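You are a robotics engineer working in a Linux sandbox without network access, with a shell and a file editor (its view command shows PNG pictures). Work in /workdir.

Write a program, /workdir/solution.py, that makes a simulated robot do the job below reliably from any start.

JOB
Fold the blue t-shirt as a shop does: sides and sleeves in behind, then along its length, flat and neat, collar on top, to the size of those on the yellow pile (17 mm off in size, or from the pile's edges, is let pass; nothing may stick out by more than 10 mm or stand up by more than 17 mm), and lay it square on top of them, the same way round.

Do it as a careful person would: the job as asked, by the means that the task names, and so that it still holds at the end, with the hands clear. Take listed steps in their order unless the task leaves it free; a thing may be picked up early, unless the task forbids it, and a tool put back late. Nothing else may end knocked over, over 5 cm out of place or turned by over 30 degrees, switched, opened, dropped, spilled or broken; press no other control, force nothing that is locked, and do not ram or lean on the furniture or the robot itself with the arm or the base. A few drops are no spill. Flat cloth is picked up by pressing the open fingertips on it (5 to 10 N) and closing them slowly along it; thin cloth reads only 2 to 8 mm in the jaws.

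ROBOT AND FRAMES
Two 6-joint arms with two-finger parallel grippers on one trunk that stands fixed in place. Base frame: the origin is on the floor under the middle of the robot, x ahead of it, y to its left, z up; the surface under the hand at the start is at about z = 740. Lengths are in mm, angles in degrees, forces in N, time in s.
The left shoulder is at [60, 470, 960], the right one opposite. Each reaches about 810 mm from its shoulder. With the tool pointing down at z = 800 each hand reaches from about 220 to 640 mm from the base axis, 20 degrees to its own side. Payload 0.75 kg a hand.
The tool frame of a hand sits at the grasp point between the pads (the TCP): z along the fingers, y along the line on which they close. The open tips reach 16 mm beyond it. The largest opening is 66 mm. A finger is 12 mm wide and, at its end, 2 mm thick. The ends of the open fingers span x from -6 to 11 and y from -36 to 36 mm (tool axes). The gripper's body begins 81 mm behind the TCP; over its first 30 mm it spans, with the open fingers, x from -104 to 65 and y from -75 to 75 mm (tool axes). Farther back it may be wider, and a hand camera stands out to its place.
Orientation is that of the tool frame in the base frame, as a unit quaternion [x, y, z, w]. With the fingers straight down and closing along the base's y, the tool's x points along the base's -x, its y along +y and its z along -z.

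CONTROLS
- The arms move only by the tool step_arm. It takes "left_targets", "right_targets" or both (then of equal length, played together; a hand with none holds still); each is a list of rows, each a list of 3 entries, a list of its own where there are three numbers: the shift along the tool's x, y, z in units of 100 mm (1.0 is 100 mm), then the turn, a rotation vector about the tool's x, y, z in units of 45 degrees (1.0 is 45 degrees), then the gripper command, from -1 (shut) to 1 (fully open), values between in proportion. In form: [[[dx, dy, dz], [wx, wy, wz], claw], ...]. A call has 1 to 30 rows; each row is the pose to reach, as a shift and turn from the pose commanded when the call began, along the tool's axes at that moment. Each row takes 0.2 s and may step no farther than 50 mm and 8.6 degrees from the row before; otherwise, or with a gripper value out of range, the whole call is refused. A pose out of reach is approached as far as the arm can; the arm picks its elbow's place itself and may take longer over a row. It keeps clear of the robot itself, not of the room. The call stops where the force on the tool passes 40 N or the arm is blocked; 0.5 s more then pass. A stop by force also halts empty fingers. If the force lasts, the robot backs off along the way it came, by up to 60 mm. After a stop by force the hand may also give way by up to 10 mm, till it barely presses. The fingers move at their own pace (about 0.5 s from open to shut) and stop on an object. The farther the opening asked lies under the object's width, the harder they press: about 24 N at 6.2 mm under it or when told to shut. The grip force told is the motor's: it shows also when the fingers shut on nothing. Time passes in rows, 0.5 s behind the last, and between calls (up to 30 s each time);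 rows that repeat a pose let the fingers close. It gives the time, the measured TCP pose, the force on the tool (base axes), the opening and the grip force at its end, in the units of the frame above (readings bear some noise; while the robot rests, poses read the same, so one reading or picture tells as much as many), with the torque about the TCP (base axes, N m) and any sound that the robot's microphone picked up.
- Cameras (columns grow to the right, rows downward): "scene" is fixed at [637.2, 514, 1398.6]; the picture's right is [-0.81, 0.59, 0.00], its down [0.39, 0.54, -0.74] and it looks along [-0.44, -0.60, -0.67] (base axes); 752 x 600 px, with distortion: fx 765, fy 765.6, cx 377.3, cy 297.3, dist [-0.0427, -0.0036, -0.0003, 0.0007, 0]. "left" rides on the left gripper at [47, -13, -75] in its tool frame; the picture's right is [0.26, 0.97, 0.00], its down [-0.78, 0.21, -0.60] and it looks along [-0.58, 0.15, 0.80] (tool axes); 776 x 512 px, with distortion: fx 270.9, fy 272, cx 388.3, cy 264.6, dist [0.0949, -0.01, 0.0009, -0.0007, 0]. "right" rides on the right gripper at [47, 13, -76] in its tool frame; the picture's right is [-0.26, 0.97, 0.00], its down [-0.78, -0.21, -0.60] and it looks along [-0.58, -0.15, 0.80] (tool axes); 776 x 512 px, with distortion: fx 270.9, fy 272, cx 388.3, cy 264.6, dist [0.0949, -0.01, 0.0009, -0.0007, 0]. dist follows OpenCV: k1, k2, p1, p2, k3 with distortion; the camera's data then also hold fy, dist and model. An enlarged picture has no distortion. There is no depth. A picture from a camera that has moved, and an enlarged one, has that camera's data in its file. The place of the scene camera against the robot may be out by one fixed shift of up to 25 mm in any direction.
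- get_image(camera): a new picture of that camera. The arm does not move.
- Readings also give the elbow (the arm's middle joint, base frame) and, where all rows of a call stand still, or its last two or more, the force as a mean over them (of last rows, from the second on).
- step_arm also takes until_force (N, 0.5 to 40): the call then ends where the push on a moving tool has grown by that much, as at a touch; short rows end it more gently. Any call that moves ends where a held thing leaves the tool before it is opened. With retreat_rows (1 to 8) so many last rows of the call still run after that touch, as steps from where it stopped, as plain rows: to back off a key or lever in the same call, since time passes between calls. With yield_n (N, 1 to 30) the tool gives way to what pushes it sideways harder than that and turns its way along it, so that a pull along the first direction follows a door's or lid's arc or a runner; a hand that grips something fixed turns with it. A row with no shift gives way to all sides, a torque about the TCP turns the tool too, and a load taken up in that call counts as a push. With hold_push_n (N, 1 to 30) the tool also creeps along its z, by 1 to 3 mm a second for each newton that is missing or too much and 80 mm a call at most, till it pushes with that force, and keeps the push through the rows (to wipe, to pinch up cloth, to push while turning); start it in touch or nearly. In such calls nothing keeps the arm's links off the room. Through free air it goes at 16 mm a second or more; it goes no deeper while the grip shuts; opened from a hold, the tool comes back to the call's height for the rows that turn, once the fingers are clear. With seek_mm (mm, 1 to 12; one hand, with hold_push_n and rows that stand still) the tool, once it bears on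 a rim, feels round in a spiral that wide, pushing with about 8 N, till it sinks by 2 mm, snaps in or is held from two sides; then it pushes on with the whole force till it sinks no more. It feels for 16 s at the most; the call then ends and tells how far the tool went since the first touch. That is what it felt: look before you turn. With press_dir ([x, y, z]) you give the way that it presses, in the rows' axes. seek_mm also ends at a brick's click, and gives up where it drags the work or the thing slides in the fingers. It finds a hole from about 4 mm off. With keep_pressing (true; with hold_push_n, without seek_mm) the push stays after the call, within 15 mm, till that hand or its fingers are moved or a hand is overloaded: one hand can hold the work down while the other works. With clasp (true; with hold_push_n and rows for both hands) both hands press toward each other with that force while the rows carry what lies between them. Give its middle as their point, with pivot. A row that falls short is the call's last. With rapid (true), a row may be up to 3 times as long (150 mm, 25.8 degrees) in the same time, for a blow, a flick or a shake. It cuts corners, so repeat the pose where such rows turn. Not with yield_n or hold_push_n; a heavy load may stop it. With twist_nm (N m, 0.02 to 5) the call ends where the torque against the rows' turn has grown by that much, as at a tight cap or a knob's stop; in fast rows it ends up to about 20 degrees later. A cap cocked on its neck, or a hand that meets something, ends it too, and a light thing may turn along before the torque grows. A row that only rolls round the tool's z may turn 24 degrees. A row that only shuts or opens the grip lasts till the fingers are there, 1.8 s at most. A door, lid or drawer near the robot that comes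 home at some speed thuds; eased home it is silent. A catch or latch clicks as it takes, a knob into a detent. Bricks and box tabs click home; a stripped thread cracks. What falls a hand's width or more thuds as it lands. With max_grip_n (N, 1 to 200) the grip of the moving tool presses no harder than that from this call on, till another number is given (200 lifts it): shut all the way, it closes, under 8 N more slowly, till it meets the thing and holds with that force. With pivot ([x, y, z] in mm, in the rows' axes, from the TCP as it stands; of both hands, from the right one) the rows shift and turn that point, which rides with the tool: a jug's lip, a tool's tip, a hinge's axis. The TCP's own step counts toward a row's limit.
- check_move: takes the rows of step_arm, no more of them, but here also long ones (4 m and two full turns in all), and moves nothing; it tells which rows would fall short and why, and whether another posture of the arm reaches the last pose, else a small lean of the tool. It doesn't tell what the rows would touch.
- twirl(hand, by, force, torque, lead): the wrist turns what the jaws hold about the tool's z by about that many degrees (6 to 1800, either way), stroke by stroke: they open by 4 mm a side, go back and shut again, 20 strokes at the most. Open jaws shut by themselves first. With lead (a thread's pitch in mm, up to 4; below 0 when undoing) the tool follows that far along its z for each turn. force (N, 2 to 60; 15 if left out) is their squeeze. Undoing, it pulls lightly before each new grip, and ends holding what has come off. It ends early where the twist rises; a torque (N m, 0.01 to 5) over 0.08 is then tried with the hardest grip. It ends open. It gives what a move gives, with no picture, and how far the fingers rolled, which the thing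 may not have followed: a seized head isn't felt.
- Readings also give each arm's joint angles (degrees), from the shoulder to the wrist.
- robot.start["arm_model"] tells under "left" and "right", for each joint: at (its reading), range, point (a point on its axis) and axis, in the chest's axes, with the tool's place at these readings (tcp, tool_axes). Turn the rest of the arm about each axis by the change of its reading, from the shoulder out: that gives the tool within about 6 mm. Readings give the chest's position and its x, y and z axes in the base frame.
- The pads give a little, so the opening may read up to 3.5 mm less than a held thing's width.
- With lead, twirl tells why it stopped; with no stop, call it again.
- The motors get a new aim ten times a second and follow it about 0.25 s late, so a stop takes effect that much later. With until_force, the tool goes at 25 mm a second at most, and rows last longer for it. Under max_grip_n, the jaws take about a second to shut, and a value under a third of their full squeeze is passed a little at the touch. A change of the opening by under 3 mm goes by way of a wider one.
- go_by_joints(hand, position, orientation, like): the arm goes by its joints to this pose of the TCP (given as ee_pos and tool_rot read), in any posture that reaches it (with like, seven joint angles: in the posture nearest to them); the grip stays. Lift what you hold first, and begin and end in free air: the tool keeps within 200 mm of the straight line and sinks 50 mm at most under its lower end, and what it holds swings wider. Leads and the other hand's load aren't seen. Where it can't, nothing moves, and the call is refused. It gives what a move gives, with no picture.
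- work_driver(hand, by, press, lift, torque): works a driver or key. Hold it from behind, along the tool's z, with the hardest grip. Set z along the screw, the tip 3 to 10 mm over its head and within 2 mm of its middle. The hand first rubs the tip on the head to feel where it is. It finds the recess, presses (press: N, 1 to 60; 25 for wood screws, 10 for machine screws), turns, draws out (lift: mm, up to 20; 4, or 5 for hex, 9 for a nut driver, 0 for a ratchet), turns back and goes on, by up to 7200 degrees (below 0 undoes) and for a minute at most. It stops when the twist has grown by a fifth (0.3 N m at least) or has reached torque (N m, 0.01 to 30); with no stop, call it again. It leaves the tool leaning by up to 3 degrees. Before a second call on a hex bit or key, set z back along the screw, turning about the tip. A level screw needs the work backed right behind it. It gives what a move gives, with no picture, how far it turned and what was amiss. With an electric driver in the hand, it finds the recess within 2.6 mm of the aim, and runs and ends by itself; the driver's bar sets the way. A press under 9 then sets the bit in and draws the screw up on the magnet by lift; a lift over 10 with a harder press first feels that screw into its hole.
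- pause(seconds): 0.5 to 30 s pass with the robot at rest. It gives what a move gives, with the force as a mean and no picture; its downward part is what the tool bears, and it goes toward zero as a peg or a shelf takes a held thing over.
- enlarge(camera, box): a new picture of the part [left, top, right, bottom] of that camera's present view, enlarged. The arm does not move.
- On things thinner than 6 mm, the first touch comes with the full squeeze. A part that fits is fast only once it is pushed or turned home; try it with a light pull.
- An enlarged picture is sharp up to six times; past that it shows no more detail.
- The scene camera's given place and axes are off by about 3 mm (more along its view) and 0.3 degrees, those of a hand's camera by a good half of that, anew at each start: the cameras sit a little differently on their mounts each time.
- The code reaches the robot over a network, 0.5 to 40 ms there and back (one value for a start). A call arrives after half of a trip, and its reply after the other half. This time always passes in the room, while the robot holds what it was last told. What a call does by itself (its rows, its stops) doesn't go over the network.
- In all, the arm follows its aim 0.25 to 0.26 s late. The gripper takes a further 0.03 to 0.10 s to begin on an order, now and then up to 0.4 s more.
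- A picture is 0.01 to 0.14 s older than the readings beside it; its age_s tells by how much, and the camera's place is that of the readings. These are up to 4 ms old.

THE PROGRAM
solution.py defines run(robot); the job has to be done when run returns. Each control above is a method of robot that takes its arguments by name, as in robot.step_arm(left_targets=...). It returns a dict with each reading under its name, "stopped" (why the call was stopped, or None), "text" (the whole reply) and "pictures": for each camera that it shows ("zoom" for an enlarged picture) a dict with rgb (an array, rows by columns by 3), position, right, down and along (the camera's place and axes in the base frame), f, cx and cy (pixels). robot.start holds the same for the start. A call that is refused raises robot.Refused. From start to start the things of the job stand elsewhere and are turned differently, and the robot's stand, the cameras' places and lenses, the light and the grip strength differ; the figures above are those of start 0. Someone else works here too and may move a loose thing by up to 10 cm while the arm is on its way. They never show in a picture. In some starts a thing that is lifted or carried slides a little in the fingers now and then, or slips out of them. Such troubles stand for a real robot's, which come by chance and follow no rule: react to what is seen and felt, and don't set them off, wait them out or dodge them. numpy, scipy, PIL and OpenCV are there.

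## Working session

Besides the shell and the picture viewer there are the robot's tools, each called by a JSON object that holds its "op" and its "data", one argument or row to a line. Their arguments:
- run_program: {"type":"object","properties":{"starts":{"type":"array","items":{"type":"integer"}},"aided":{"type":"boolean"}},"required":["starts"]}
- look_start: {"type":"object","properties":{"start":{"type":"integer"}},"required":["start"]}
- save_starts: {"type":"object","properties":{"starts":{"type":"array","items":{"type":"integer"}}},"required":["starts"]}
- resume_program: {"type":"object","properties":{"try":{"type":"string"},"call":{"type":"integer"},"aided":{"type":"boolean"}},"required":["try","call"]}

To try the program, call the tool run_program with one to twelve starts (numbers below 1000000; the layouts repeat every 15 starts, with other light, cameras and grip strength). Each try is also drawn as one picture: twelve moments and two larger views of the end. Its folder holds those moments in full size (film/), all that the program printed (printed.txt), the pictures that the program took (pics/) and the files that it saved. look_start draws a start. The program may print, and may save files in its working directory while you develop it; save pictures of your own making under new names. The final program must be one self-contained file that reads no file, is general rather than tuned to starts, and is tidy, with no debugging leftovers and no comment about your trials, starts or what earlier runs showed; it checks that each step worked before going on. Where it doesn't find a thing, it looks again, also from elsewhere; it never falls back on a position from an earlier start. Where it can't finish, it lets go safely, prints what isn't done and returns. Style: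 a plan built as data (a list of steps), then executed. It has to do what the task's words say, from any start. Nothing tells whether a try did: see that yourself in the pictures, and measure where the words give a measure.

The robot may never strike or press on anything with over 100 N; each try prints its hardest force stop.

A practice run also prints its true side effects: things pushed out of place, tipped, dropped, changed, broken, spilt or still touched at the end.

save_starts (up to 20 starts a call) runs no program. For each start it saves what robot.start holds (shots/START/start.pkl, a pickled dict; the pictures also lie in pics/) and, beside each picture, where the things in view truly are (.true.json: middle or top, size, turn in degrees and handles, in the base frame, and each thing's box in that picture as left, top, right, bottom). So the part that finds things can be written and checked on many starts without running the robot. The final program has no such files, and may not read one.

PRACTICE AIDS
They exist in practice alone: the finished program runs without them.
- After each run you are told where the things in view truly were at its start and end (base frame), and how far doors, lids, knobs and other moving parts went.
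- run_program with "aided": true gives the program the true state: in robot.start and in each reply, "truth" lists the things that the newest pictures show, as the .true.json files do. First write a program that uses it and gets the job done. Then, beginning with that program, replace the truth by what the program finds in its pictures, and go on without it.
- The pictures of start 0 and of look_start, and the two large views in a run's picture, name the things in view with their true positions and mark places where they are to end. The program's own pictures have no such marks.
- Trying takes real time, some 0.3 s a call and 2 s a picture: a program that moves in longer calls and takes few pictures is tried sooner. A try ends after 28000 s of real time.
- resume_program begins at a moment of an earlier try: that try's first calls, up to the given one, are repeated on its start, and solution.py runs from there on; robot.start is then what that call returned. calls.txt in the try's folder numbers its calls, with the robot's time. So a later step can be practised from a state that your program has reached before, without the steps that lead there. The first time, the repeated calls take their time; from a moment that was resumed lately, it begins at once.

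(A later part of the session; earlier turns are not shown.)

```bash
cd /workdir && cat src/a_geometry.py src/b_arms.py
```

```text
"""Fold the blue t-shirt and lay it on the yellow pile. Lengths in mm, angles in degrees."""
import collections
import itertools
import re

import cv2
import numpy as np
from scipy import ndimage, stats
from scipy.spatial.transform import Rotation, Slerp
import json, pickle, time  #dbg
LOG = open('log.txt', 'w')  #dbg
np.set_printoptions(precision=1, suppress=True, linewidth=200)  #dbg
def log(*a): print(__import__('re').sub(r'(\.\d)\d+', r'\1', ' '.join(map(str, a)).replace('np.float64', '')) if a[0] != '  look' else ' '.join(map(str, a)), file=LOG, flush=True)  #dbg

HANDS = ("left", "right")
OTHER = {"left": "right", "right": "left"}
SIDE = {"left": 1, "right": -1}
SHOULDER = {hand: np.array([60.0, 470.0 * SIDE[hand], 960.0]) for hand in HANDS}
MIRROR = {"left": np.array([-1, 1, 1, -1, 1, -1]), "right": np.ones(6)}
UPPER_ARM, FOREARM, HAND_LENGTH, ELBOW_KINK = 305.9, 300.0, 199.7, 11.3
FINGERS_DOWN = np.diag([-1.0, 1.0, -1.0])
OPEN, SHUT = 66.0, 0.0
GRIPPER_BODY = np.array([*itertools.product((-36, 36), (-76, 76), (-81, -111)),
                         *itertools.product((-104, 65), (-30, 30), (-81, -111))], float)
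FINGERTIP, GRIP_DEPTH = 16.0, 12.0
PACKET = np.array([226.0, 186.0])
PILE_HEIGHT = 42.0
GRABS = ((0, 6), (-36, 12), (25, 12), (-20, -12), (0, 26))
P = {}  #dbg
TABLE, STAND_FACE, STAND_TOP = 740.0, 190.0, 827.0
UP = np.array([0.0, 0.0, 1.0])


class Setback(Exception):
    """A step did not give what the next one needs."""


class OutOfReach(Setback):
    """The arm could not follow its rows."""


# ---------------------------------------------------------------- geometry

def wrap(angle, period=360):
    return (angle + period / 2) % period - period / 2


def heading(angle):
    return np.array([np.cos(np.radians(angle)), np.sin(np.radians(angle))])


def angle_of(vector):
    return float(np.degrees(np.arctan2(vector[1], vector[0])))


def length(vector):
    return float(np.linalg.norm(vector))


def at(point, z):
    return np.array([point[0], point[1], z], float)


def about(axis, angle):
    """Rotation about the x (0), y (1) or z (2) axis."""
    c, s = heading(angle)
    i, j = (axis + 1) % 3, (axis + 2) % 3
    matrix = np.eye(3)
    matrix[i, i], matrix[i, j], matrix[j, i], matrix[j, j] = c, -s, s, c
    return matrix


def turn_between(first, second):
    return float(np.degrees(np.arccos(np.clip((np.trace(first.T @ second) - 1) / 2, -1, 1))))


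def tool(yaw=0.0, lean=0.0, toward=None):
    """Fingers down and turned by yaw, then leaned so that the tips point to the bearing toward."""
    toward = yaw if toward is None else toward
    return about(2, toward) @ about(1, -lean) @ about(2, yaw - toward) @ FINGERS_DOWN


def sideways(hand, ahead, yaw, lean):
    """Fingers pointing in at a strip of cloth from the hand's own side."""
    return tool(ahead - SIDE[hand] * yaw, lean)


def bearing(hand, point):
    return angle_of(np.asarray(point)[:2] - SHOULDER[hand][:2])


def farthest(hand, y, reach):
    """The x at which the line y is the given reach away from the shoulder."""
    return SHOULDER[hand][0] + np.sqrt(max(0.0, reach ** 2 - (y - SHOULDER[hand][1]) ** 2))


def links(q):
    """The frames of an arm's six links."""
    angles = (q[0], q[1] + ELBOW_KINK - 90, q[2] - ELBOW_KINK, q[3], q[4], q[5])
    return list(itertools.accumulate(map(about, (2, 1, 1, 0, 1, 0), angles), np.matmul))


def joint_axes(q):
    return np.array([frame[:, axis] for frame, axis in zip(links(q), (2, 1, 1, 0, 1, 0))])


def forward(hand, q):
    _, upper, fore, _, _, last = links(q)
    point = SHOULDER[hand] + UPPER_ARM * upper[:, 0] + FOREARM * fore[:, 0] + HAND_LENGTH * last[:, 0]
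    return point, np.column_stack([-last[:, 2], last[:, 1], last[:, 0]])


def stretch(hand, point, axes):
    """Distance from the shoulder to the wrist."""
    return length(point - HAND_LENGTH * axes[:, 2] - SHOULDER[hand])


def inverse(hand, point, axes, roll=0.0):
    """Joint angles for a tool pose, with the forearm's roll nearest to the given one."""
    wrist = point - HAND_LENGTH * axes[:, 2] - SHOULDER[hand]
    d = min(length(wrist), UPPER_ARM + FOREARM - 1)
    rise = angle_of((length(wrist[:2]), wrist[2]))
    rise += np.degrees(np.arccos((UPPER_ARM ** 2 + d ** 2 - FOREARM ** 2) / (2 * UPPER_ARM * d)))
    bend = np.degrees(np.arccos((d ** 2 - UPPER_ARM ** 2 - FOREARM ** 2) / (2 * UPPER_ARM * FOREARM)))
    fore = about(2, angle_of(wrist)) @ about(1, bend - rise)
    m = fore.T @ np.column_stack([axes[:, 2], axes[:, 1], -axes[:, 0]])
    q4, q5 = angle_of((-m[2, 0], m[1, 0])), angle_of((m[0, 0], length(m[1:, 0])))
    if abs(wrap(q4 - roll)) > 90:
        q4, q5 = wrap(q4 + 180), -q5
    rest = (about(0, q4) @ about(1, q5)).T @ m
    return np.array([angle_of(wrist), 90 - ELBOW_KINK - rise, bend + ELBOW_KINK, q4, q5, angle_of(rest[1:, 1])])


def roll_limit(q):
    """A nearly straight wrist tilts sideways only by spinning the forearm; this much of that is allowed."""
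    bent, sideways = np.abs(q[4] * heading(q[3]))
    return 3 * bent + 6 * max(0.0, sideways - 15)


def on_point(hand, point, q):
    """Joint angles that keep the wrist as in q and bring the tool to a point close by."""
    for _ in range(3):
        tip, elbow = forward(hand, q)[0], SHOULDER[hand] + UPPER_ARM * links(q)[1][:, 0]
        levers = np.radians(np.cross(joint_axes(q)[:3], tip - [SHOULDER[hand], SHOULDER[hand], elbow]))
        q = q + np.r_[np.linalg.solve(levers @ levers.T + 0.5 * np.eye(3), levers @ (point - tip)), 0, 0, 0]
    return q


def with_roll(hand, point, q, roll):
    """Joint angles near q with the given roll of the forearm: the tool stays on the point and tilts a little."""
    excess = wrap(q[3] - roll)
    q = np.r_[q[:3], roll, q[4] * heading(excess)[0], wrap(q[5] + excess)]
    return on_point(hand, point, q) if abs(excess) > 0.01 else q


def offset_joints(hand, q, offsets):
    """Joint angles that turn the tool about as the offsets would, but leave its point where it is."""
    return on_point(hand, forward(hand, q)[0], q + offsets)


def true_pose(hand, q, zero):
    """The joints' zero errors turn the tool; its point is where the robot reads it."""
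    return forward(hand, q)[0], forward(hand, q + zero)[1]


def easy_inverse(hand, point, axes):
    q = inverse(hand, point, axes)
    return with_roll(hand, point, q, np.clip(q[3], -roll_limit(q), roll_limit(q)))


def joint_path(hand, start, poses):
    """Joint angles along tool poses; the wrist turns over only where it cannot keep its usual posture."""
    path = [start] + [easy_inverse(hand, *pose) for pose in poses]
    if np.abs(np.diff(path, axis=0)[:, 3:]).max() < 45:
        return path
    path = [start]
    for point, axes in poses:
        last = path[-1]
        q = inverse(hand, point, axes, last[3])
        roll = last[3] + wrap(q[3] - last[3]) * q[4] ** 2 / (q[4] ** 2 + 8 ** 2)
        q = with_roll(hand, point, q, np.clip(roll, -165, 165))
        path.append(np.r_[q[:5], np.clip(last[5] + wrap(q[5] - last[5]), -165, 165)])
    return path


def reaches(hand, point, axes, limit=570.0):
    body = point + GRIPPER_BODY @ axes.T
    if not 170 < stretch(hand, point, axes) < limit or np.any((body[:, 0] < STAND_FACE) & (body[:, 2] < STAND_TOP)):
        return False
    q = inverse(hand, point, axes)
    return -98 < q[1] < 69 and abs(q[3]) < min(80, roll_limit(q) + 1) and -98 < q[4] < 119 and abs(q[5]) < 165


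def leaned(hand, point, axes, least=0, limit=570.0):
    """The given tool axes, leaned away from the shoulder, and swivelled if need be, no more than it takes to reach."""
    frame = about(2, bearing(hand, point))
    for swivel, lean in itertools.product((0, 12, -12, 24, -24, 36, -36), range(least, 100, 2)):
        tilted = frame @ about(1, -lean) @ frame.T @ about(2, swivel) @ axes
        if reaches(hand, point, tilted, min(596, limit + max(0, lean - 40) * 0.6)):
            return tilted
    raise Setback(f"the {hand} hand does not reach {np.round(point)}")


def pinch_axes(hand, tips, closing=None, slack=0.7):
    """Tool axes that put both fingertips level on a spot, closing as nearly as may be along the given bearing."""
    natural = bearing(hand, tips)
    wanted = natural if closing is None else natural + wrap(closing - 90 - natural, 180)
    choices = sorted(itertools.product(range(-90, 91, 5), range(-12, 53, 4)), key=lambda c: abs(c[0]) + slack * abs(c[1]))
    for limit in (560, 585):
        for swivel, lean in choices:
            axes = tool(wanted + swivel, lean)
            point = tips - FINGERTIP * axes[:, 2]
            if reaches(hand, point - 8 * UP, axes, limit) and reaches(hand, point + 70 * UP, axes, limit + 10):
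                return axes
    raise Setback(f"the {hand} hand cannot pinch at {np.round(tips)}")


def near_axes(hand, tips, ahead):
    """Tool axes for a pinch across the table's near edge: level fingertips, the gripper leaning away from the stand."""
    for swivel, lean in itertools.product(range(0, 66, 5), (-12, -18)):
        axes = tool(ahead + SIDE[hand] * swivel, lean)
        if reaches(hand, tips - FINGERTIP * axes[:, 2], axes, 592):
            return axes
    return pinch_axes(hand, tips)


# ---------------------------------------------------------------- motion

class Arms:
    """Both arms, moved in true poses: the joints' zero errors are taken out of aims and readings."""

    ROW_TIME, ROW_SHIFT, ROW_TURN = 0.2, 46.0, 7.5

    def __init__(self, robot):
        self.robot = robot
        self.reading = robot.start
        self.zero = {hand: np.zeros(6) for hand in HANDS}
        self.sent = {hand: self.read_pose(hand) for hand in HANDS}
        self.planned = {hand: self.read_joints(hand) for hand in HANDS}
        self.jaws = {hand: OPEN for hand in HANDS}
        self.adrift = set(HANDS)
        self.truth = None; self.t0 = time.time()  #dbg

    def read_joints(self, hand):
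        return np.delete(self.reading[hand + "_joint angles"], 2) * MIRROR[hand]

    def read_pose(self, hand):
        axes = Rotation.from_quat(self.reading[hand + "_tool_rot"]).as_matrix()
        return np.array(self.reading[hand + "_ee_pos"], float), axes

    def pose(self, hand):
        return true_pose(hand, self.read_joints(hand), self.zero[hand])

    def place(self, hand):
        return self.pose(hand)[0]

    def aim(self, hand):
        return forward(hand, self.planned[hand])

    def to_send(self, hand, q):
        """The pose that the robot must be told for these true joint angles."""
        return forward(hand, offset_joints(hand, q, -self.zero[hand]))

    def lift_force(self, hand):
        return self.reading[hand + "_ft_force"][2]

    def holds(self, hand):
        return self.jaws[hand] == SHUT and self.reading[hand + "_width"] > 0.7

    def set_zero(self, hand, zero):
        self.planned[hand] = offset_joints(hand, self.planned[hand], zero - self.zero[hand])
        self.zero[hand] = zero

    def command(self, control, **arguments):
        try:
            self.reading = control(**arguments)
        except self.robot.Refused as refusal:
            raise Setback(f"the robot refused a move: {refusal}") from refusal

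    def send_by_joints(self, hand, pose, like):
        self.command(self.robot.go_by_joints, hand=hand, position=pose[0].tolist(),
                     orientation=Rotation.from_matrix(pose[1]).as_quat().tolist(),
                     like=np.insert(like * MIRROR[hand], 2, 0).tolist())

    def go_by_joints(self, hand, goal):
        q = easy_inverse(hand, *goal)
        self.send_by_joints(hand, self.to_send(hand, q), q - self.zero[hand])
        self.sent[hand], self.planned[hand] = self.to_send(hand, q), q
        if length(self.place(hand) - goal[0]) > 60:
            self.take_aim(hand)
            log('go_by_joints stopped', hand, self.reading['stopped'])  #dbg
            raise Setback("a move was stopped")

    def take_aim(self, hand):
        """Make the robot's commanded pose a known one: the place where the hand stands."""
        self.sent[hand] = self.read_pose(hand)
        q = inverse(hand, *self.sent[hand], self.read_joints(hand)[3])
        self.planned[hand] = offset_joints(hand, q, self.zero[hand])
        self.adrift.discard(hand)
        try:
            self.send_by_joints(hand, self.sent[hand], q)
        except Setback:
            pass
            log('take_aim refused', hand)  #dbg

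    def play(self, tracks):
        """Send rows of (true joint angles, opening) for one hand or both."""
        for first in range(0, len(next(iter(tracks.values()))), 30):
            chunk = {hand: track[first:first + 30] for hand, track in tracks.items()}
            targets = {}
            for hand, track in chunk.items():
                origin, frame = self.sent[hand]
                targets[hand + "_targets"] = rows = []
                for q, jaws in track:
                    point, axes = self.to_send(hand, q)
                    turn = Rotation.from_matrix(frame.T @ axes).as_rotvec(degrees=True)
                    rows.append([(frame.T @ (point - origin) / 100).tolist(), (turn / 45).tolist(),
                                 float(np.clip(2 * jaws / OPEN - 1, -1, 1))])
            self.command(self.robot.step_arm, **targets)
            for hand, track in chunk.items():
                self.planned[hand], self.jaws[hand] = track[-1]
                self.sent[hand] = self.to_send(hand, self.planned[hand])
                log('  t=%.1f r=%.0f #%d' % (self.reading['time'], time.time() - self.t0, self.robot._n), hand[0], self.aim(hand)[0].round(), 'err', self.place(hand) - self.aim(hand)[0], 'rot %.0f' % turn_between(self.pose(hand)[1], self.aim(hand)[1]), 'w', self.reading[hand + '_width'], 'F', self.reading[hand + '_ft_force'], 'q', track[-1][0].round())  #dbg
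            stopped = self.reading["stopped"]
            short = [float(mm) for mm in re.findall(r"short by ([\d.]+) mm", self.reading["text"])]
            if stopped or short: log('STOP', stopped, [l for l in self.reading['text'].splitlines() if 'row' in l])  #dbg
            if stopped or max(short, default=0) > 20:
                for hand in chunk:
                    self.take_aim(hand)
                raise Setback("a move was stopped") if stopped else OutOfReach("a move fell short")
            if short:
                self.adrift.update(chunk)

    def follow(self, paths, speed, jaws=None, rest=0, ease=True):
        """Run along finely sampled joint paths together, at about the given speed."""
        costs = []
        for hand, path in paths.items():
            poses = [forward(hand, q) for q in path]
            costs.append([max(length(b[0] - a[0]) / min(self.ROW_SHIFT, speed * self.ROW_TIME),
                              turn_between(a[1], b[1]) / self.ROW_TURN, np.abs(v - u).max() / 16, 1e-4)
                          for a, b, u, v in zip(poses, poses[1:], path, path[1:])])
        along = np.r_[0, np.cumsum(np.max(costs, axis=0))]
        ramp = 3.0 if ease and along[-1] > 2 else 1.0
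        for count in itertools.count(1):
            pace = np.minimum(1, np.minimum(np.arange(1, count + 1), np.arange(count, 0, -1)) / ramp)
            if pace.sum() >= along[-1]:
                break
        marks = np.cumsum(pace) / pace.sum()
        tracks = {}
        for hand, path in paths.items():
            start = self.jaws[hand]
            end = start if jaws is None else jaws[hand] if isinstance(jaws, dict) else jaws
            track = [(np.array([np.interp(mark * along[-1], along, joint) for joint in np.transpose(path)]),
                      start + (end - start) * mark) for mark in marks]
            tracks[hand] = track[:-1] + [(track[-1][0], end)] * (1 + rest)
        self.play(tracks)

    def swing(self, goals, speed=240, **how):
        """Go to {hand: (point, axes)} with all joints turning evenly."""
        for hand, goal in goals.items():
            if hand in self.adrift:
                self.take_aim(hand)
            if abs(self.read_joints(hand)[3]) > 90 or abs(self.read_joints(hand)[3] - self.planned[hand][3]) > 60:
                self.go_by_joints(hand, goal)
        for last_try in (False, True):
            try:
                return self.follow({hand: np.linspace(self.planned[hand], easy_inverse(hand, *goal), 40)
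                                    for hand, goal in goals.items()}, speed, **how)
            except OutOfReach:
                if last_try:
                    raise
                for hand, goal in goals.items():
                    self.go_by_joints(hand, goal)

    def trace(self, stations, speed=180, **how):
        """Go in straight lines through a list of {hand: (point, axes)}."""
        paths = {}
        for hand in stations[0]:
            stops, poses = [self.aim(hand)] + [station[hand] for station in stations], []
            for (p0, a0), (p1, a1) in zip(stops, stops[1:]):
                parts = np.linspace(0, 1, 21)[1:]
                poses += zip(p0 + np.outer(parts, p1 - p0), Slerp([0, 1], Rotation.from_matrix([a0, a1]))(parts).as_matrix())
            paths[hand] = joint_path(hand, self.planned[hand], poses)
        self.follow(paths, speed, **how)

    def shifted(self, shifts):
        return {hand: (self.aim(hand)[0] + shift, self.aim(hand)[1]) for hand, shift in shifts.items()}

    def trued(self, goals):
        """Aims that make up for the joints' present lag and sag."""
        return {hand: (point + self.aim(hand)[0] - self.place(hand), axes) for hand, (point, axes) in goals.items()}

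    def shift(self, shifts, speed=150, **how):
        self.trace([self.shifted(shifts)], speed, **how)

    def look(self, hand):
        reply = self.robot.get_image(camera=hand)
        for t in reply.get('truth') or []:  #dbg
            if t['name'].startswith('blue'): self.truth = t; log('  truth', {k: t[k] for k in ('own_corners', 'neck', 'lies_open', 'top_z')})  #dbg
        log('  look', hand, self.robot._n, json.dumps([self.read_joints(hand).tolist(), self.zero[hand].round(2).tolist()]))  #dbg
        return View(reply["pictures"][hand], hand, self.read_joints(hand), self.zero[hand])

def peek(arms, tag):  #dbg
    R = arms.robot.get_image(camera='scene').get('truth') or []  #dbg
    log('peek', tag, [fingertips(arms, h).round() for h in HANDS], *[[t.get(k) for k in ('own_corners', 'neck', 'top_z')] for t in R if t['name'].startswith('blue')], [(t['centre'][:2], t['yaw']) for t in R if 'yellow' in t['name'] and t['centre'][2] > 760])  #dbg
```

```bash
cd /workdir && cat src/c_vision.py
```

```text
# ---------------------------------------------------------------- seeing

class View:
    """A picture with the camera's true pose; that of a hand camera follows from the arm's joints."""

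    def __init__(self, picture, hand=None, joints=None, zero=None):
        self.hand, self.joints, self.rgb = hand, joints, picture["rgb"]
        self.lens = np.array([[picture["f"], 0, picture["cx"]], [0, picture["fy"], picture["cy"]], [0, 0, 1]])
        self.dist = np.array(picture["dist"], float)
        self.position = np.array(picture["position"], float)
        self.axes = np.column_stack([picture["right"], picture["down"], picture["along"]])
        if hand:
            point, axes = forward(hand, joints)
            self.mount = axes.T @ (self.position - point), axes.T @ self.axes
            self.locate(zero)
        self.red, self.green, self.blue = np.log(cv2.GaussianBlur(np.float32(self.rgb), (0, 0), 1) + 6).transpose(2, 0, 1)

    def locate(self, zero):
        point, axes = true_pose(self.hand, self.joints, zero)
        self.position, self.axes = point + axes @ self.mount[0], axes @ self.mount[1]

    def sight(self, pixels):
        """Pixels as (x, y, 1) in the camera's axes."""
        flat = cv2.undistortPointsIter(np.reshape(pixels, (-1, 1, 2)).astype(float), self.lens, self.dist,
                                       None, None, (3, 30, 1e-7)).reshape(-1, 2)
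        return np.column_stack([flat, np.ones(len(flat))])

    def rays(self, pixels):
        rays = self.sight(pixels) @ self.axes.T
        return rays / np.linalg.norm(rays, axis=1, keepdims=True)

    def unhidden(self, x, y):
        """Whether the open fingers leave this line of sight free."""
        if not self.hand:
            return True
        x = x * SIDE[self.hand]
        one = (y > -0.37 - 0.06 * x) & (x < -0.28) & (x < -0.396 - 0.58 * y)
        two = (x > 0.265 + 0.22 * y) & (y > -0.3375 + 0.45 * x)
        return ~(one | two)

    def project(self, points):
        """Columns and rows of points, and whether the picture shows them."""
        local = (points - self.position) @ self.axes
        depth = np.maximum(local[..., 2], 1e-3)
        x, y = np.clip(local[..., 0] / depth, -3, 3), np.clip(local[..., 1] / depth, -3, 3)
        k1, k2, p1, p2, _ = self.dist
        r2 = x * x + y * y
        gain = 1 + k1 * r2 + k2 * r2 * r2
        column = (x * gain + 2 * p1 * x * y + p2 * (r2 + 2 * x * x)) * self.lens[0, 0] + self.lens[0, 2]
        row = (y * gain + p1 * (r2 + 2 * y * y) + 2 * p2 * x * y) * self.lens[1, 1] + self.lens[1, 2]
        rows, columns = self.rgb.shape[:2]
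        inside = (column > 1) & (column < columns - 2) & (row > 1) & (row < rows - 2) & (r2 < 3.5)
        return column, row, inside & self.unhidden(x, y)

    def sample(self, layer, points):
        column, row, shown = self.project(points)
        return ndimage.map_coordinates(np.float32(layer), [row, column], order=1), shown

    def cloth(self):
        return grown(self.blue - self.red > 0.55, self.blue - self.red > 0.25)

    def yellow(self):
        return (np.minimum(self.red, self.green) - self.blue > 0.6) & (self.red - self.green < 0.45)

    def pile(self):
        return self.yellow() | self.cloth()

    def orange(self):
        return (self.red - self.blue > 0.6) & (self.red - self.green > 0.2)

    def straight_edges(self):
        """For each straight edge of the room, the normal of its plane through the camera, scaled by its length."""
        grey = np.log(cv2.GaussianBlur(np.float32(self.rgb).mean(2), (0, 0), 1) / 12 + 1) * 80
        finder = cv2.createLineSegmentDetector(cv2.LSD_REFINE_STD, 0.8, 0.6, 1.0)
        found = finder.detect(np.uint8(np.clip(grey, 0, 255)))[0]
        if found is None:
            return np.zeros((0, 3))
        ends = found.reshape(-1, 2, 2)
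        first, last = self.sight(ends[:, 0]), self.sight(ends[:, 1])
        keep = (np.linalg.norm(ends[:, 0] - ends[:, 1], axis=1) > 25) & self.unhidden(*((first + last) / 2).T[:2])
        first, last = (p / np.linalg.norm(p, axis=1, keepdims=True) for p in (first, last))
        return np.cross(first, last)[keep]


def grown(seed, within, least=30):
    labels, count = ndimage.label(within)
    good = np.bincount(labels[seed & within], minlength=count + 1) > least
    return good[labels]


def joint_zeros(views):
    """The joints' zero errors that make the room's edges level, upright and square to the robot."""
    edges = [view.straight_edges() for view in views]
    size = np.linalg.norm(np.vstack(edges), axis=1)

    def slants(zero):
        normals, levers = [], []
        for view, found in zip(views, edges):
            view.locate(zero)
            normals.append(found @ view.axes.T)
            levers.append(np.cross(joint_axes(view.joints + zero)[None], normals[-1][:, None]))
        return np.vstack(normals) / size[:, None], np.radians(np.vstack(levers)) / size[:, None, None]

    normals, levers = slants(np.zeros(6))
    wrists = np.array(list(itertools.product(np.arange(-9, 9.1, 1.5), repeat=3)))
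    slant = np.abs(normals + np.einsum("gj,njk->gnk", wrists, levers[:, 3:])).min(2)
    zero = np.r_[0, 0, 0, wrists[(np.exp(-(slant / 0.02) ** 2) @ size).argmax()]]
    prior = np.diag(1 / np.array([0.5, 0.5, 0.5, 3, 3, 3]) ** 2)
    for _ in range(12):
        normals, levers = slants(zero)
        each, axis = np.arange(len(size)), np.abs(normals).argmin(1)
        slant, lever = normals[each, axis], levers[each, :, axis]
        weight = np.exp(-(slant / 0.015) ** 2) / (0.008 ** 2 + (0.002 / size) ** 2)
        zero = zero - np.linalg.solve((lever.T * weight) @ lever + prior, (lever.T * weight) @ slant + prior @ zero)
    slants(zero)
    return zero


CELL = 2.0
GRID = np.stack(np.meshgrid(np.arange(170, 760, CELL), np.arange(-640, 580, CELL), indexing="ij"), -1)


def from_above(views, layer, z):
    """A layer of the pictures as a map of the level z; near and steep views count most. Unseen cells are NaN."""
    points = np.dstack([GRID, np.full(GRID.shape[:2], z)])
    total, weights = np.zeros(GRID.shape[:2]), np.zeros(GRID.shape[:2])
    for view in views:
        value, shown = view.sample(layer(view), points)
        distance = np.linalg.norm(points - view.position, axis=-1)
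        weight = shown * ((view.position[2] - z) / distance) ** 8 / distance ** 2
        total, weights = total + weight * value, weights + weight
    return total / np.where(weights > 0, weights, np.nan)


def largest(mask, least=400):
    labels, _ = ndimage.label(ndimage.binary_opening(mask, iterations=1))
    sizes = np.bincount(labels.ravel(), minlength=2)[1:]
    return ndimage.binary_fill_holes(labels == 1 + sizes.argmax()) if sizes.max() >= least else None


def shirt_map(views, z=TABLE + 6):
    mask = largest(from_above(views, View.cloth, z) > 0.5)
    if mask is None:
        raise Setback("the blue shirt is not in sight")
    return mask


class Outline:
    """A patch on the table in its own axes: along (away from the robot) and across (to the left)."""

    def __init__(self, mask, ahead=None):
        self.points = GRID[mask]
        self.turn_to(wrap(cv2.minAreaRect(np.float32(self.points))[2], 90) if ahead is None else ahead)

    def turn_to(self, ahead):
        self.ahead, self.axes = ahead, np.array([heading(ahead), heading(ahead + 90)])
        self.local = self.points @ self.axes.T
        low, high = self.local.min(0) - CELL / 2, self.local.max(0) + CELL / 2
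        self.near, self.size, self.centre = low[0], high - low, (low + high) / 2 @ self.axes

    def point(self, along, across):
        """In the base frame; along counts from the near end."""
        return np.array([self.near + along, across]) @ self.axes

    def edges(self, first, last):
        """Rows of (along, left edge, right edge)."""
        rows = [(along, self.local[np.abs(self.local[:, 0] - self.near - along) < 2.5, 1])
                for along in np.arange(first, last + 1, 4.0)]
        rows = [(along, row.max(), row.min()) for along, row in rows if len(row)]
        if not rows:
            raise Setback("the shirt is shorter than it should be")
        return np.array(rows)

    def edge(self, hand, first, last):
        return float(np.median(self.edges(first, last)[:, 1 + HANDS.index(hand)]))

    def middle(self, first, last):
        return (self.edge("left", first, last) + self.edge("right", first, last)) / 2

    def width(self, first, last):
        return self.edge("left", first, last) - self.edge("right", first, last)

    def bulge(self, hand):
        """How far one long edge sticks out beyond its general line."""
        rows = self.edges(6, self.size[0] - 20)
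        along, edge = rows[:, 0], SIDE[hand] * rows[:, 1 + HANDS.index(hand)]
        line = stats.theilslopes(edge, along)
        return float((edge - line[0] * along).max() - np.median(edge - line[0] * along))

    def ends(self, across):
        """Where a lengthwise line enters and leaves the outline."""
        along = self.local[np.abs(self.local[:, 1] - across) < 3, 0] - self.near
        if not len(along):
            raise Setback("the shirt is narrower than it should be")
        return along.min(), along.max()

    def collar(self, near):
        """Across, the middle of the two points of the collar, between which the far end dips."""
        across = np.arange(self.local[:, 1].min() + 4, self.local[:, 1].max() - 4, CELL)
        far = ndimage.gaussian_filter1d([float(self.ends(each)[1]) for each in across], 1.5)
        score = sum(weight * np.interp(across + side * offset, across, far)
                    for side in (-1, 1) for offset, weight in ((0, -0.25), (22, -0.25), (48, 1), (68, -0.5)))
        return across[np.where(np.abs(across - near) < 55, score, -np.inf).argmax()]

    def straighten(self, near, far):
        """Turn the axes to the line through the middles of two stretches."""
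        for _ in range(2):
            self.turn_to(self.ahead + angle_of((np.mean(far) - np.mean(near), self.middle(*far) - self.middle(*near))))
        return self.ahead


def pile_outline(views, topped=False):
    """The yellow pile, with the blue shirt if that lies on top."""
    layer, height = (View.pile, 1.1) if topped else (View.yellow, 0.5)
    mask = from_above(views, layer, TABLE + height * PILE_HEIGHT) > 0.5
    mask = largest(ndimage.binary_closing(mask, iterations=3), 3000)
    return None if mask is None else Outline(mask)


def outermost(points, direction, depth=6):
    """The tip of an outline in a direction."""
    reach = points @ direction
    middle = points[reach > reach.max() - depth].mean(0)
    return middle + (reach.max() - middle @ direction) * direction


def sharpest_tip(points):
    """The sharpest corner of a spread outline that is within reach, if there is one."""
    tips = [tip for tip in cv2.convexHull(np.float32(points))[:, 0]
            if length(tip - points.mean(0)) > 170 and 245 < tip[0] < 600 and -380 < tip[1] < 70]
    return min(tips, key=lambda tip: (np.linalg.norm(points - tip, axis=1) < 60).sum(), default=None)


def right_bound(views, start):
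    """The y at which the bare table ends, going right from start."""
    warmth = from_above(views, lambda view: view.red - view.blue, TABLE + 15)
    bright = from_above(views, lambda view: view.green, TABLE + 15)
    table = np.nanmedian(warmth[bright > np.nanpercentile(bright, 70)])
    things = ndimage.binary_opening(warmth > table + 0.33, iterations=2) & (GRID[..., 0] > 250) & (GRID[..., 0] < 610)
    ys = np.r_[GRID[0, 0, 1], GRID[0, things.sum(0) > 4, 1]]
    return ys[ys < start].max()


def table_edges(views, pile):
    """The x of the table's near edge and the y of its left edge: where the brightness steps most."""
    bright = np.nan_to_num(from_above(views, lambda view: view.green, TABLE))
    xs, ys = GRID[:, 0, 0], GRID[0, :, 1]
    rise = np.median(ndimage.gaussian_filter1d(bright, 2, 0, order=1)[:, np.abs(ys + 50) < 250], axis=1)
    fall = np.median(ndimage.gaussian_filter1d(bright, 2, 1, order=1)[np.abs(xs - 450) < 190], axis=0)
    beyond = ys > min(pile.points[:, 1].max() + 6, ys[-2])
    return xs[rise[xs < 320].argmax()], ys[beyond][fall[beyond].argmin()]


def print_area(views, mask):
    """Square millimetres of the shirt that are not blue: its front bears a print by the hem."""
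    inside = ndimage.binary_erosion(cv2.fillConvexPoly(np.zeros(mask.shape, np.uint8),
                                                       cv2.convexHull(cv2.findNonZero(np.uint8(mask))), 1), iterations=2)
    orange = from_above(views, View.orange, TABLE + 6) > 0.5
    return (inside & orange & ndimage.binary_dilation(mask, iterations=12)).sum() * CELL ** 2


def hanging_cloth(views, holder):
    """Points under the holding hand that are cloth in all the views."""
    across, down = np.arange(-130, 131, 4.0), np.arange(-600, -100, 4.0)
    points = holder + np.stack(np.meshgrid(across, across, down, indexing="ij"), -1).reshape(-1, 3)
    points = points[points[:, 2] > TABLE + 40]
    for view in views:
        value, shown = view.sample(view.cloth(), points)
        points = points[shown & (value > 0.5)]
    return points


def lowest(points):
    if len(points) < 30:
        raise Setback("no cloth is seen hanging from the hand")
    bottom = np.sort(points[:, 2])[3]
    return at(np.median(points[points[:, 2] < bottom + 13], axis=0), bottom)
```

```bash
cd /workdir && cat src/d_skills.py src/f_plan.py
```

```text
# ---------------------------------------------------------------- skills

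def mirrored(hand, x, y, z):
    return np.array([x, SIDE[hand] * y, z], float)


def rest_pose(hand):
    return mirrored(hand, 330, 300, 1100), tool()


def overlook(arms, lane):
    """Pictures of the table round the lane from both hands."""
    views = []
    for x, lean in ((385, 10), (290, 0)):
        points = {hand: mirrored(hand, x, max(SIDE[hand] * lane + 170, 130), 1180) for hand in HANDS}
        arms.swing({hand: (point, leaned(hand, point, tool(-20 * SIDE[hand], lean))) for hand, point in points.items()},
                   jaws=OPEN)
        views += [arms.look(hand) for hand in HANDS]
    return views


def fingertips(arms, hand):
    point, axes = arms.pose(hand)
    return point + FINGERTIP * axes[:, 2]


def shut(arms, hands, rows=5):
    """Close the jaws slowly; whether each hand has got cloth. A layer that pops out of them stops the move."""
    for parts in (np.linspace(1, 0, rows + 1)[1:], [0]):
        try:
            arms.play({hand: [(arms.planned[hand], arms.jaws[hand] * part) for part in parts] for hand in hands})
            break
        except Setback:
            continue
    return all(arms.holds(hand) for hand in hands)


def pinch(arms, grips, refine=None, press=True):
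    """Pinch flat cloth. grips: {hand: (spot for the fingertips, tool axes, opening)}.

    refine(hand, view, spot) gives a better spot from a close look.
    """
    spots = {hand: np.array(grip[0], float) for hand, grip in grips.items()}
    arms.swing({hand: (spot - FINGERTIP * axes[:, 2] + 75 * UP, axes) for hand, (spot, axes, _) in grips.items()},
               jaws=OPEN)
    arms.shift({hand: -35 * UP for hand in grips}, 120)
    if refine:
        spots = {hand: at(refine(hand, arms.look(hand), spot[:2]), spot[2]) for hand, spot in spots.items()}
    misses = {hand: spots[hand] + 40 * UP - fingertips(arms, hand) for hand in grips}
    arms.shift({hand: miss + 15 * UP for hand, miss in misses.items()}, jaws={h: g[2] for h, g in grips.items()})
    arms.shift({hand: -51 * UP for hand in grips}, 120)
    for _ in range(9 if press else 0):
        loose = [hand for hand in grips if arms.lift_force(hand) < 8 or fingertips(arms, hand)[2] > spots[hand][2] + 20]
        if not loose:
            break
        arms.shift({hand: -4 * UP for hand in loose})
    log('pinch miss', {h: fingertips(arms, h) - spots[h] for h in grips})  #dbg
    return shut(arms, list(grips))


def let_go(arms, hands, opening=28):
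    """Open a little and draw the fingers straight back, then up."""
    arms.shift({hand: 2 * UP for hand in hands}, 50, jaws=opening, ease=False)
    back = {hand: -35 * arms.aim(hand)[1][:, 2] for hand in hands}
    back = {hand: way if reaches(hand, arms.aim(hand)[0] + way, arms.aim(hand)[1], 605) else way / 4 + 25 * UP
            for hand, way in back.items()}
    arms.trace([arms.shifted(back), arms.shifted({hand: 2 * back[hand] + 40 * UP for hand in hands})], 150)


def pinch_both(arms, grips):
    if not pinch(arms, grips):
        let_go(arms, HANDS)
        raise Setback("the fingers did not get the cloth")
    log('widths', [arms.reading[h + '_width'] for h in HANDS])  #dbg


def tip_grip(hand, points, tip, nearest):
    """A grip for pinch on a tip of an outline."""
    outward = angle_of(tip - points[np.linalg.norm(points - tip, axis=1) < 50].mean(0))
    spot = at(np.maximum(tip - 14 * heading(outward), (nearest, -np.inf)), TABLE)
    return spot, pinch_axes(hand, spot, outward, 1.5), 40


def check_hold(arms, hands=HANDS):
    if not all(arms.holds(hand) for hand in hands):
        raise Setback("the cloth slipped out of the fingers")


def abreast(x, y, z, spacing, yaws, least=0, turn=0):
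    """Poses of both hands side by side with the given (left, right) yaws; turn swings the pair round."""
    points = {hand: at((x, y) + SIDE[hand] * spacing / 2 * heading(90 + turn), z) for hand in HANDS}
    return {hand: (points[hand], leaned(hand, points[hand], tool(yaw + turn), least)) for hand, yaw in zip(HANDS, yaws)}


def carrying(hand, grip, upright, limit=570):
    """The pose that holds pinched cloth at a point, leaned no more than needed."""
    axes = leaned(hand, grip - GRIP_DEPTH * upright[:, 2] / 2, upright, 0, limit)
    return grip - GRIP_DEPTH * axes[:, 2], axes


def level_pose(hand, point, lean=80):
    return point, tool(bearing(hand, point), lean)


def hang(arms, holder):
    """Hold the shirt up high by one hand, the other out of its way."""
    free = OTHER[holder]
    arms.swing({holder: level_pose(holder, mirrored(holder, 420, 20, 1390), 86),
                free: level_pose(free, mirrored(free, 400, 290, 1020), 70)},
               jaws={holder: SHUT, free: OPEN}, rest=4)
    check_hold(arms, [holder])


def grab_lowest(arms, holder, swivel, depth):
    """Take the hanging shirt's lowest tip with the free hand; gives the length of cloth between the hands."""
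    hand = OTHER[holder]

    def before(target, swivel):
        axes = tool(bearing(hand, target) + SIDE[hand] * swivel, 80)
        return target - 140 * axes[:, 2] - 10 * UP, axes

    arms.swing({hand: before(at(arms.place(holder), 925), 0)}, jaws=OPEN)
    for _ in range(3):
        top, front = arms.place(holder), arms.look(hand)
        points = hanging_cloth([front], top)
        tip = lowest(points[np.abs((points - top)[:, :2] @ heading(bearing(hand, top))) < 12])
        if tip[2] < 955 or top[2] < 1180:
            break
        arms.swing({holder: level_pose(holder, at(top, max(1170, top[2] + 915 - tip[2])))}, 150, rest=2)
    aside = at(top + mirrored(hand, 20, 265, 0), max(tip[2], 850) + 65)
    arms.swing({hand: (aside, tool(bearing(hand, aside) - 38 * SIDE[hand], 78))})
    side = arms.look(hand)
    tip = lowest(hanging_cloth([front, side], top))
    log('tip', tip)  #dbg
    if tip[2] < 845:
        raise Setback("the tip hangs too low to be taken")
    arms.swing({hand: before(tip + 22 * UP, swivel)}, jaws=OPEN)
    tip = lowest(hanging_cloth([front, side, arms.look(hand)], top))
    log('tip', tip)  #dbg
    axes = arms.aim(hand)[1]
    target = tip + 22 * UP + depth * axes[:, 2] + arms.aim(hand)[0] - arms.place(hand)
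    arms.trace([{hand: (target - 70 * axes[:, 2], axes)}, {hand: (target, axes)}], 130)
    if shut(arms, [hand], 1):
        return length(arms.place(hand) - top)
    arms.shift({hand: -110 * axes[:, 2]}, jaws=OPEN)
    return None


def closer_tip(outward, inside, nearest, radius=36):
    """A refine for pinch: the spot that lies by the vector inside from the tip of the cloth that points outward."""
    def refine(hand, view, spot):
        direction = heading(outward[hand])
        span = np.arange(-radius, radius + 1.0)
        offsets = np.stack(np.meshgrid(span, span), -1).reshape(-1, 2)
        points = spot - inside[hand] + offsets[np.linalg.norm(offsets, axis=1) < radius]
        value, _ = view.sample(view.cloth(), np.column_stack([points, np.full(len(points), TABLE + 5)]))
        if (value > 0.5).sum() < 40:
            return spot
        log('closer', hand, outermost(points[value > 0.5], direction) + inside[hand] - spot)  #dbg
        return np.maximum(outermost(points[value > 0.5], direction) + inside[hand], (nearest, -np.inf))
    return refine



def held(tips, axes):
    return tips - FINGERTIP * axes[:, 2], axes


def view_pile(arms, near):
    """Pictures of the pile from above its near corners."""
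    views = []
    for aside in (-65, 40):
        point = np.array([np.clip(near[0] - 75, 290, 440), near[1] + aside, 1080])
        arms.swing({"left": (point, leaned("left", point, tool()))}, jaws=OPEN)
        views.append(arms.look("left"))
    return views


def pushing_pose(start, end, normal):
    """A hand, its tool axes and its opening for a push along the table from start to end."""
    choices = itertools.product(HANDS, range(-90, 91, 15), (30, 38, 46, 20, 10, 0, -10, -20, -30, -38))
    for hand, swivel, lean in sorted(choices, key=lambda choice: 2 * abs(choice[1]) + abs(choice[2] - 30) - min(choice[2], 0)):
        natural = bearing(hand, start)
        axes = tool(natural + wrap(normal + swivel - natural, 180), lean, normal + swivel)
        if all(reaches(hand, *held(at(point, TABLE + height), axes), 580) for point in (start, end) for height in (5, 60)):
            return hand, axes, 12 if swivel else OPEN
    raise Setback("no hand can push the pile")


def push_pile(arms, centre, shift):
    """Slide the pile along x or y with the spread fingertips at its foot; it turns to lie square against both."""
    way = angle_of(shift)
    touch = centre - heading(way) * (PACKET / 2 + 8)
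    start, end = touch - 24 * heading(way), touch + shift + 5 * heading(way) + (16 * (shift[0] < -1), 0)
    start[0] = max(start[0], STAND_FACE + 24)
    hand, axes, opening = pushing_pose(start, end, way)
    arms.swing({OTHER[hand]: rest_pose(OTHER[hand]), hand: carrying(hand, at(start, TABLE + 150), axes)}, jaws=opening)
    arms.trace([{hand: held(at(start, TABLE + 38), axes)}], 120)
    arms.shift({hand: at(start, TABLE + 13) - fingertips(arms, hand)}, 60)
    peek(arms, 'push')  #dbg
    arms.shift({hand: at(end - start, 0)}, 50)
    log('pushed', hand, axes[:, 2], opening, fingertips(arms, hand), end)  #dbg
    arms.trace([arms.shifted({hand: at(-18 * heading(way), 10)}),
                {hand: carrying(hand, at(end - 22 * heading(way), TABLE + 150), axes)}], 120)
    arms.swing({hand: rest_pose(hand)}, jaws=OPEN)

# ---------------------------------------------------------------- plan

# What is to be done, the step that does it, and the step to go back to if it fails with empty hands.
PLAN = [
    ("find the joints' errors, the pile and the free part of the table", calibrate, calibrate),
    ("make room for folding", make_room, make_room),
    ("pick the shirt up", pick_up, make_room),
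    ("hold it by a hem corner and the opposite sleeve", take_diagonal, make_room),
    ("lay the loose sleeve out", lay_by_diagonal, make_room),
    ("hold it by both sleeves", take_sleeves, make_room),
    ("spread the hem out", lay_by_sleeves, make_room),
    ("hold it by both hem corners", take_hem, make_room),
    ("turn its front up", turn_over, make_room),
    ("lay it flat", lay_flat, make_room),
    ("check that it lies flat", check_flat, make_room),
    ("fold the right side and sleeve in behind", tuck_right, check_flat),
    ("check the right side", check_right, make_room),
    ("fold the left side and sleeve in behind", tuck_left, check_right),
    ("check the width", check_strip, make_room),
    ("bring the pile within reach of both hands", draw_pile_near, check_strip),
    ("fold it along its length and lay it on the pile", lay_on_pile, check_strip),
    ("check that it lies square on the pile", check_packet, make_room),
    ("slide the pile back to its place", put_pile_back, put_pile_back),
]
ACTIONS = [action for _, action, _ in PLAN]
MOST_TRIES, MOST_STEPS, MOST_SECONDS = 3, 150, 1800


def release(arms, hands):
    """Open the hands and take them to rest."""
    for hand in hands:
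        arms.shift({hand: 0 * UP}, jaws=OPEN, rest=2)
        if arms.place(hand)[2] < 900:
            arms.trace([{hand: carrying(hand, at(arms.place(hand), 920), arms.aim(hand)[1])}])
    for hand in sorted(hands, key=lambda hand: -arms.place(hand)[0]):
        arms.swing({hand: rest_pose(hand)})


def recover(job, fallback):
    """After a setback: let go of the shirt, but for one hand, and give the step to go on with."""
    arms = job.arms
    holding = [hand for hand in HANDS if arms.holds(hand)][:1]
    release(arms, [hand for hand in HANDS if hand not in holding])
    if not holding:
        return fallback
    job.holder, job.held_by_tip = holding[0], False
    if job.pile.centre[1] > 235:
        lift(job, job.holder)
        return take_diagonal
    put_down(job)
    return make_room


def attempt(job, action):
    """Run one step and give the next, or None after the last."""
    index = ACTIONS.index(action)
    description, _, fallback = PLAN[index]
    try:
        return action(job) or (ACTIONS + [None])[index + 1]
    except Setback as setback:
        print(f"Could not {description}: {setback}.")
        log('SETBACK', setback); peek(job.arms, 'setback')  #dbg
        job.setbacks = getattr(job, 'setbacks', 0) + 1  #dbg
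        if job.setbacks > globals().get('SETBACKS', 0): raise SystemExit  #dbg
    for _ in range(MOST_TRIES):
        try:
            return recover(job, fallback)
        except Setback as setback:
            print(f"Could not get clear: {setback}.")
            log('SETBACK in recover', setback)  #dbg
    return fallback


def give_up(job):
    """Lay down what is held, restore the pile's place and park the hands."""
    holding = [hand for hand in HANDS if job.arms.holds(hand)]
    steps = [lambda: release(job.arms, holding[1:]), lambda: put_down(job)] if holding else []
    steps += [lambda: release(job.arms, HANDS)] + [lambda: put_pile_back(job)] * (job.pile_home is not None)
    job.holder = holding[0] if holding else None
    for step in steps:
        try:
            step()
        except Setback as setback:
            print(f"Could not tidy up: {setback}.")


def run(robot):
    job, action, tries = Job(robot), calibrate, collections.Counter()
    if 'RESUME' in globals(): action = ACTIONS[RESUME(job, ACTIONS)]  #dbg
    for _ in range(MOST_STEPS):
        if action in (pick_up, take_diagonal):
            tries.clear()
        tries[action] += 1
        if tries[action] > MOST_TRIES:
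            if action in (calibrate, make_room, put_pile_back):
                break
            action = make_room
        log('=====', action.__name__, 'call', robot._n, 't', job.arms.reading.get('time'))  #dbg
        pickle.dump(({k: (vars(v) if k in ('pile', 'shirt') and v else v) for k, v in vars(job).items() if k != 'arms'}, dict({k: getattr(job.arms, k) for k in ('zero', 'sent', 'planned', 'jaws')}, reading={k: v for k, v in job.arms.reading.items() if k != 'pictures'}), action.__name__), open('state_%d.pkl' % robot._n, 'wb'))  #dbg
        if action.__name__ in globals().get('STOP_AT', ()) or job.arms.reading.get('time', 0) > globals().get('T_MAX', {}).get(action.__name__, 1e9): return  #dbg
        action = attempt(job, action)
        if action is None or (action is pick_up and job.arms.reading["time"] > MOST_SECONDS):
            break
    log('===== end call', robot._n, 't', job.arms.reading.get('time'))  #dbg
    if action is not None:
        give_up(job)
        print("Not done: " + "; ".join(description for description, _, _ in PLAN[ACTIONS.index(action):]) + ".")
    elif job.neat:
        print("The shirt lies folded on the pile.")
    else:
        print("Not done: the folded shirt lies on the pile, but does not match its edges.")
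_run0 = run  #dbg
def run(robot):  #dbg
    try: _run0(robot)  #dbg
    except SystemExit: pass  #dbg
```

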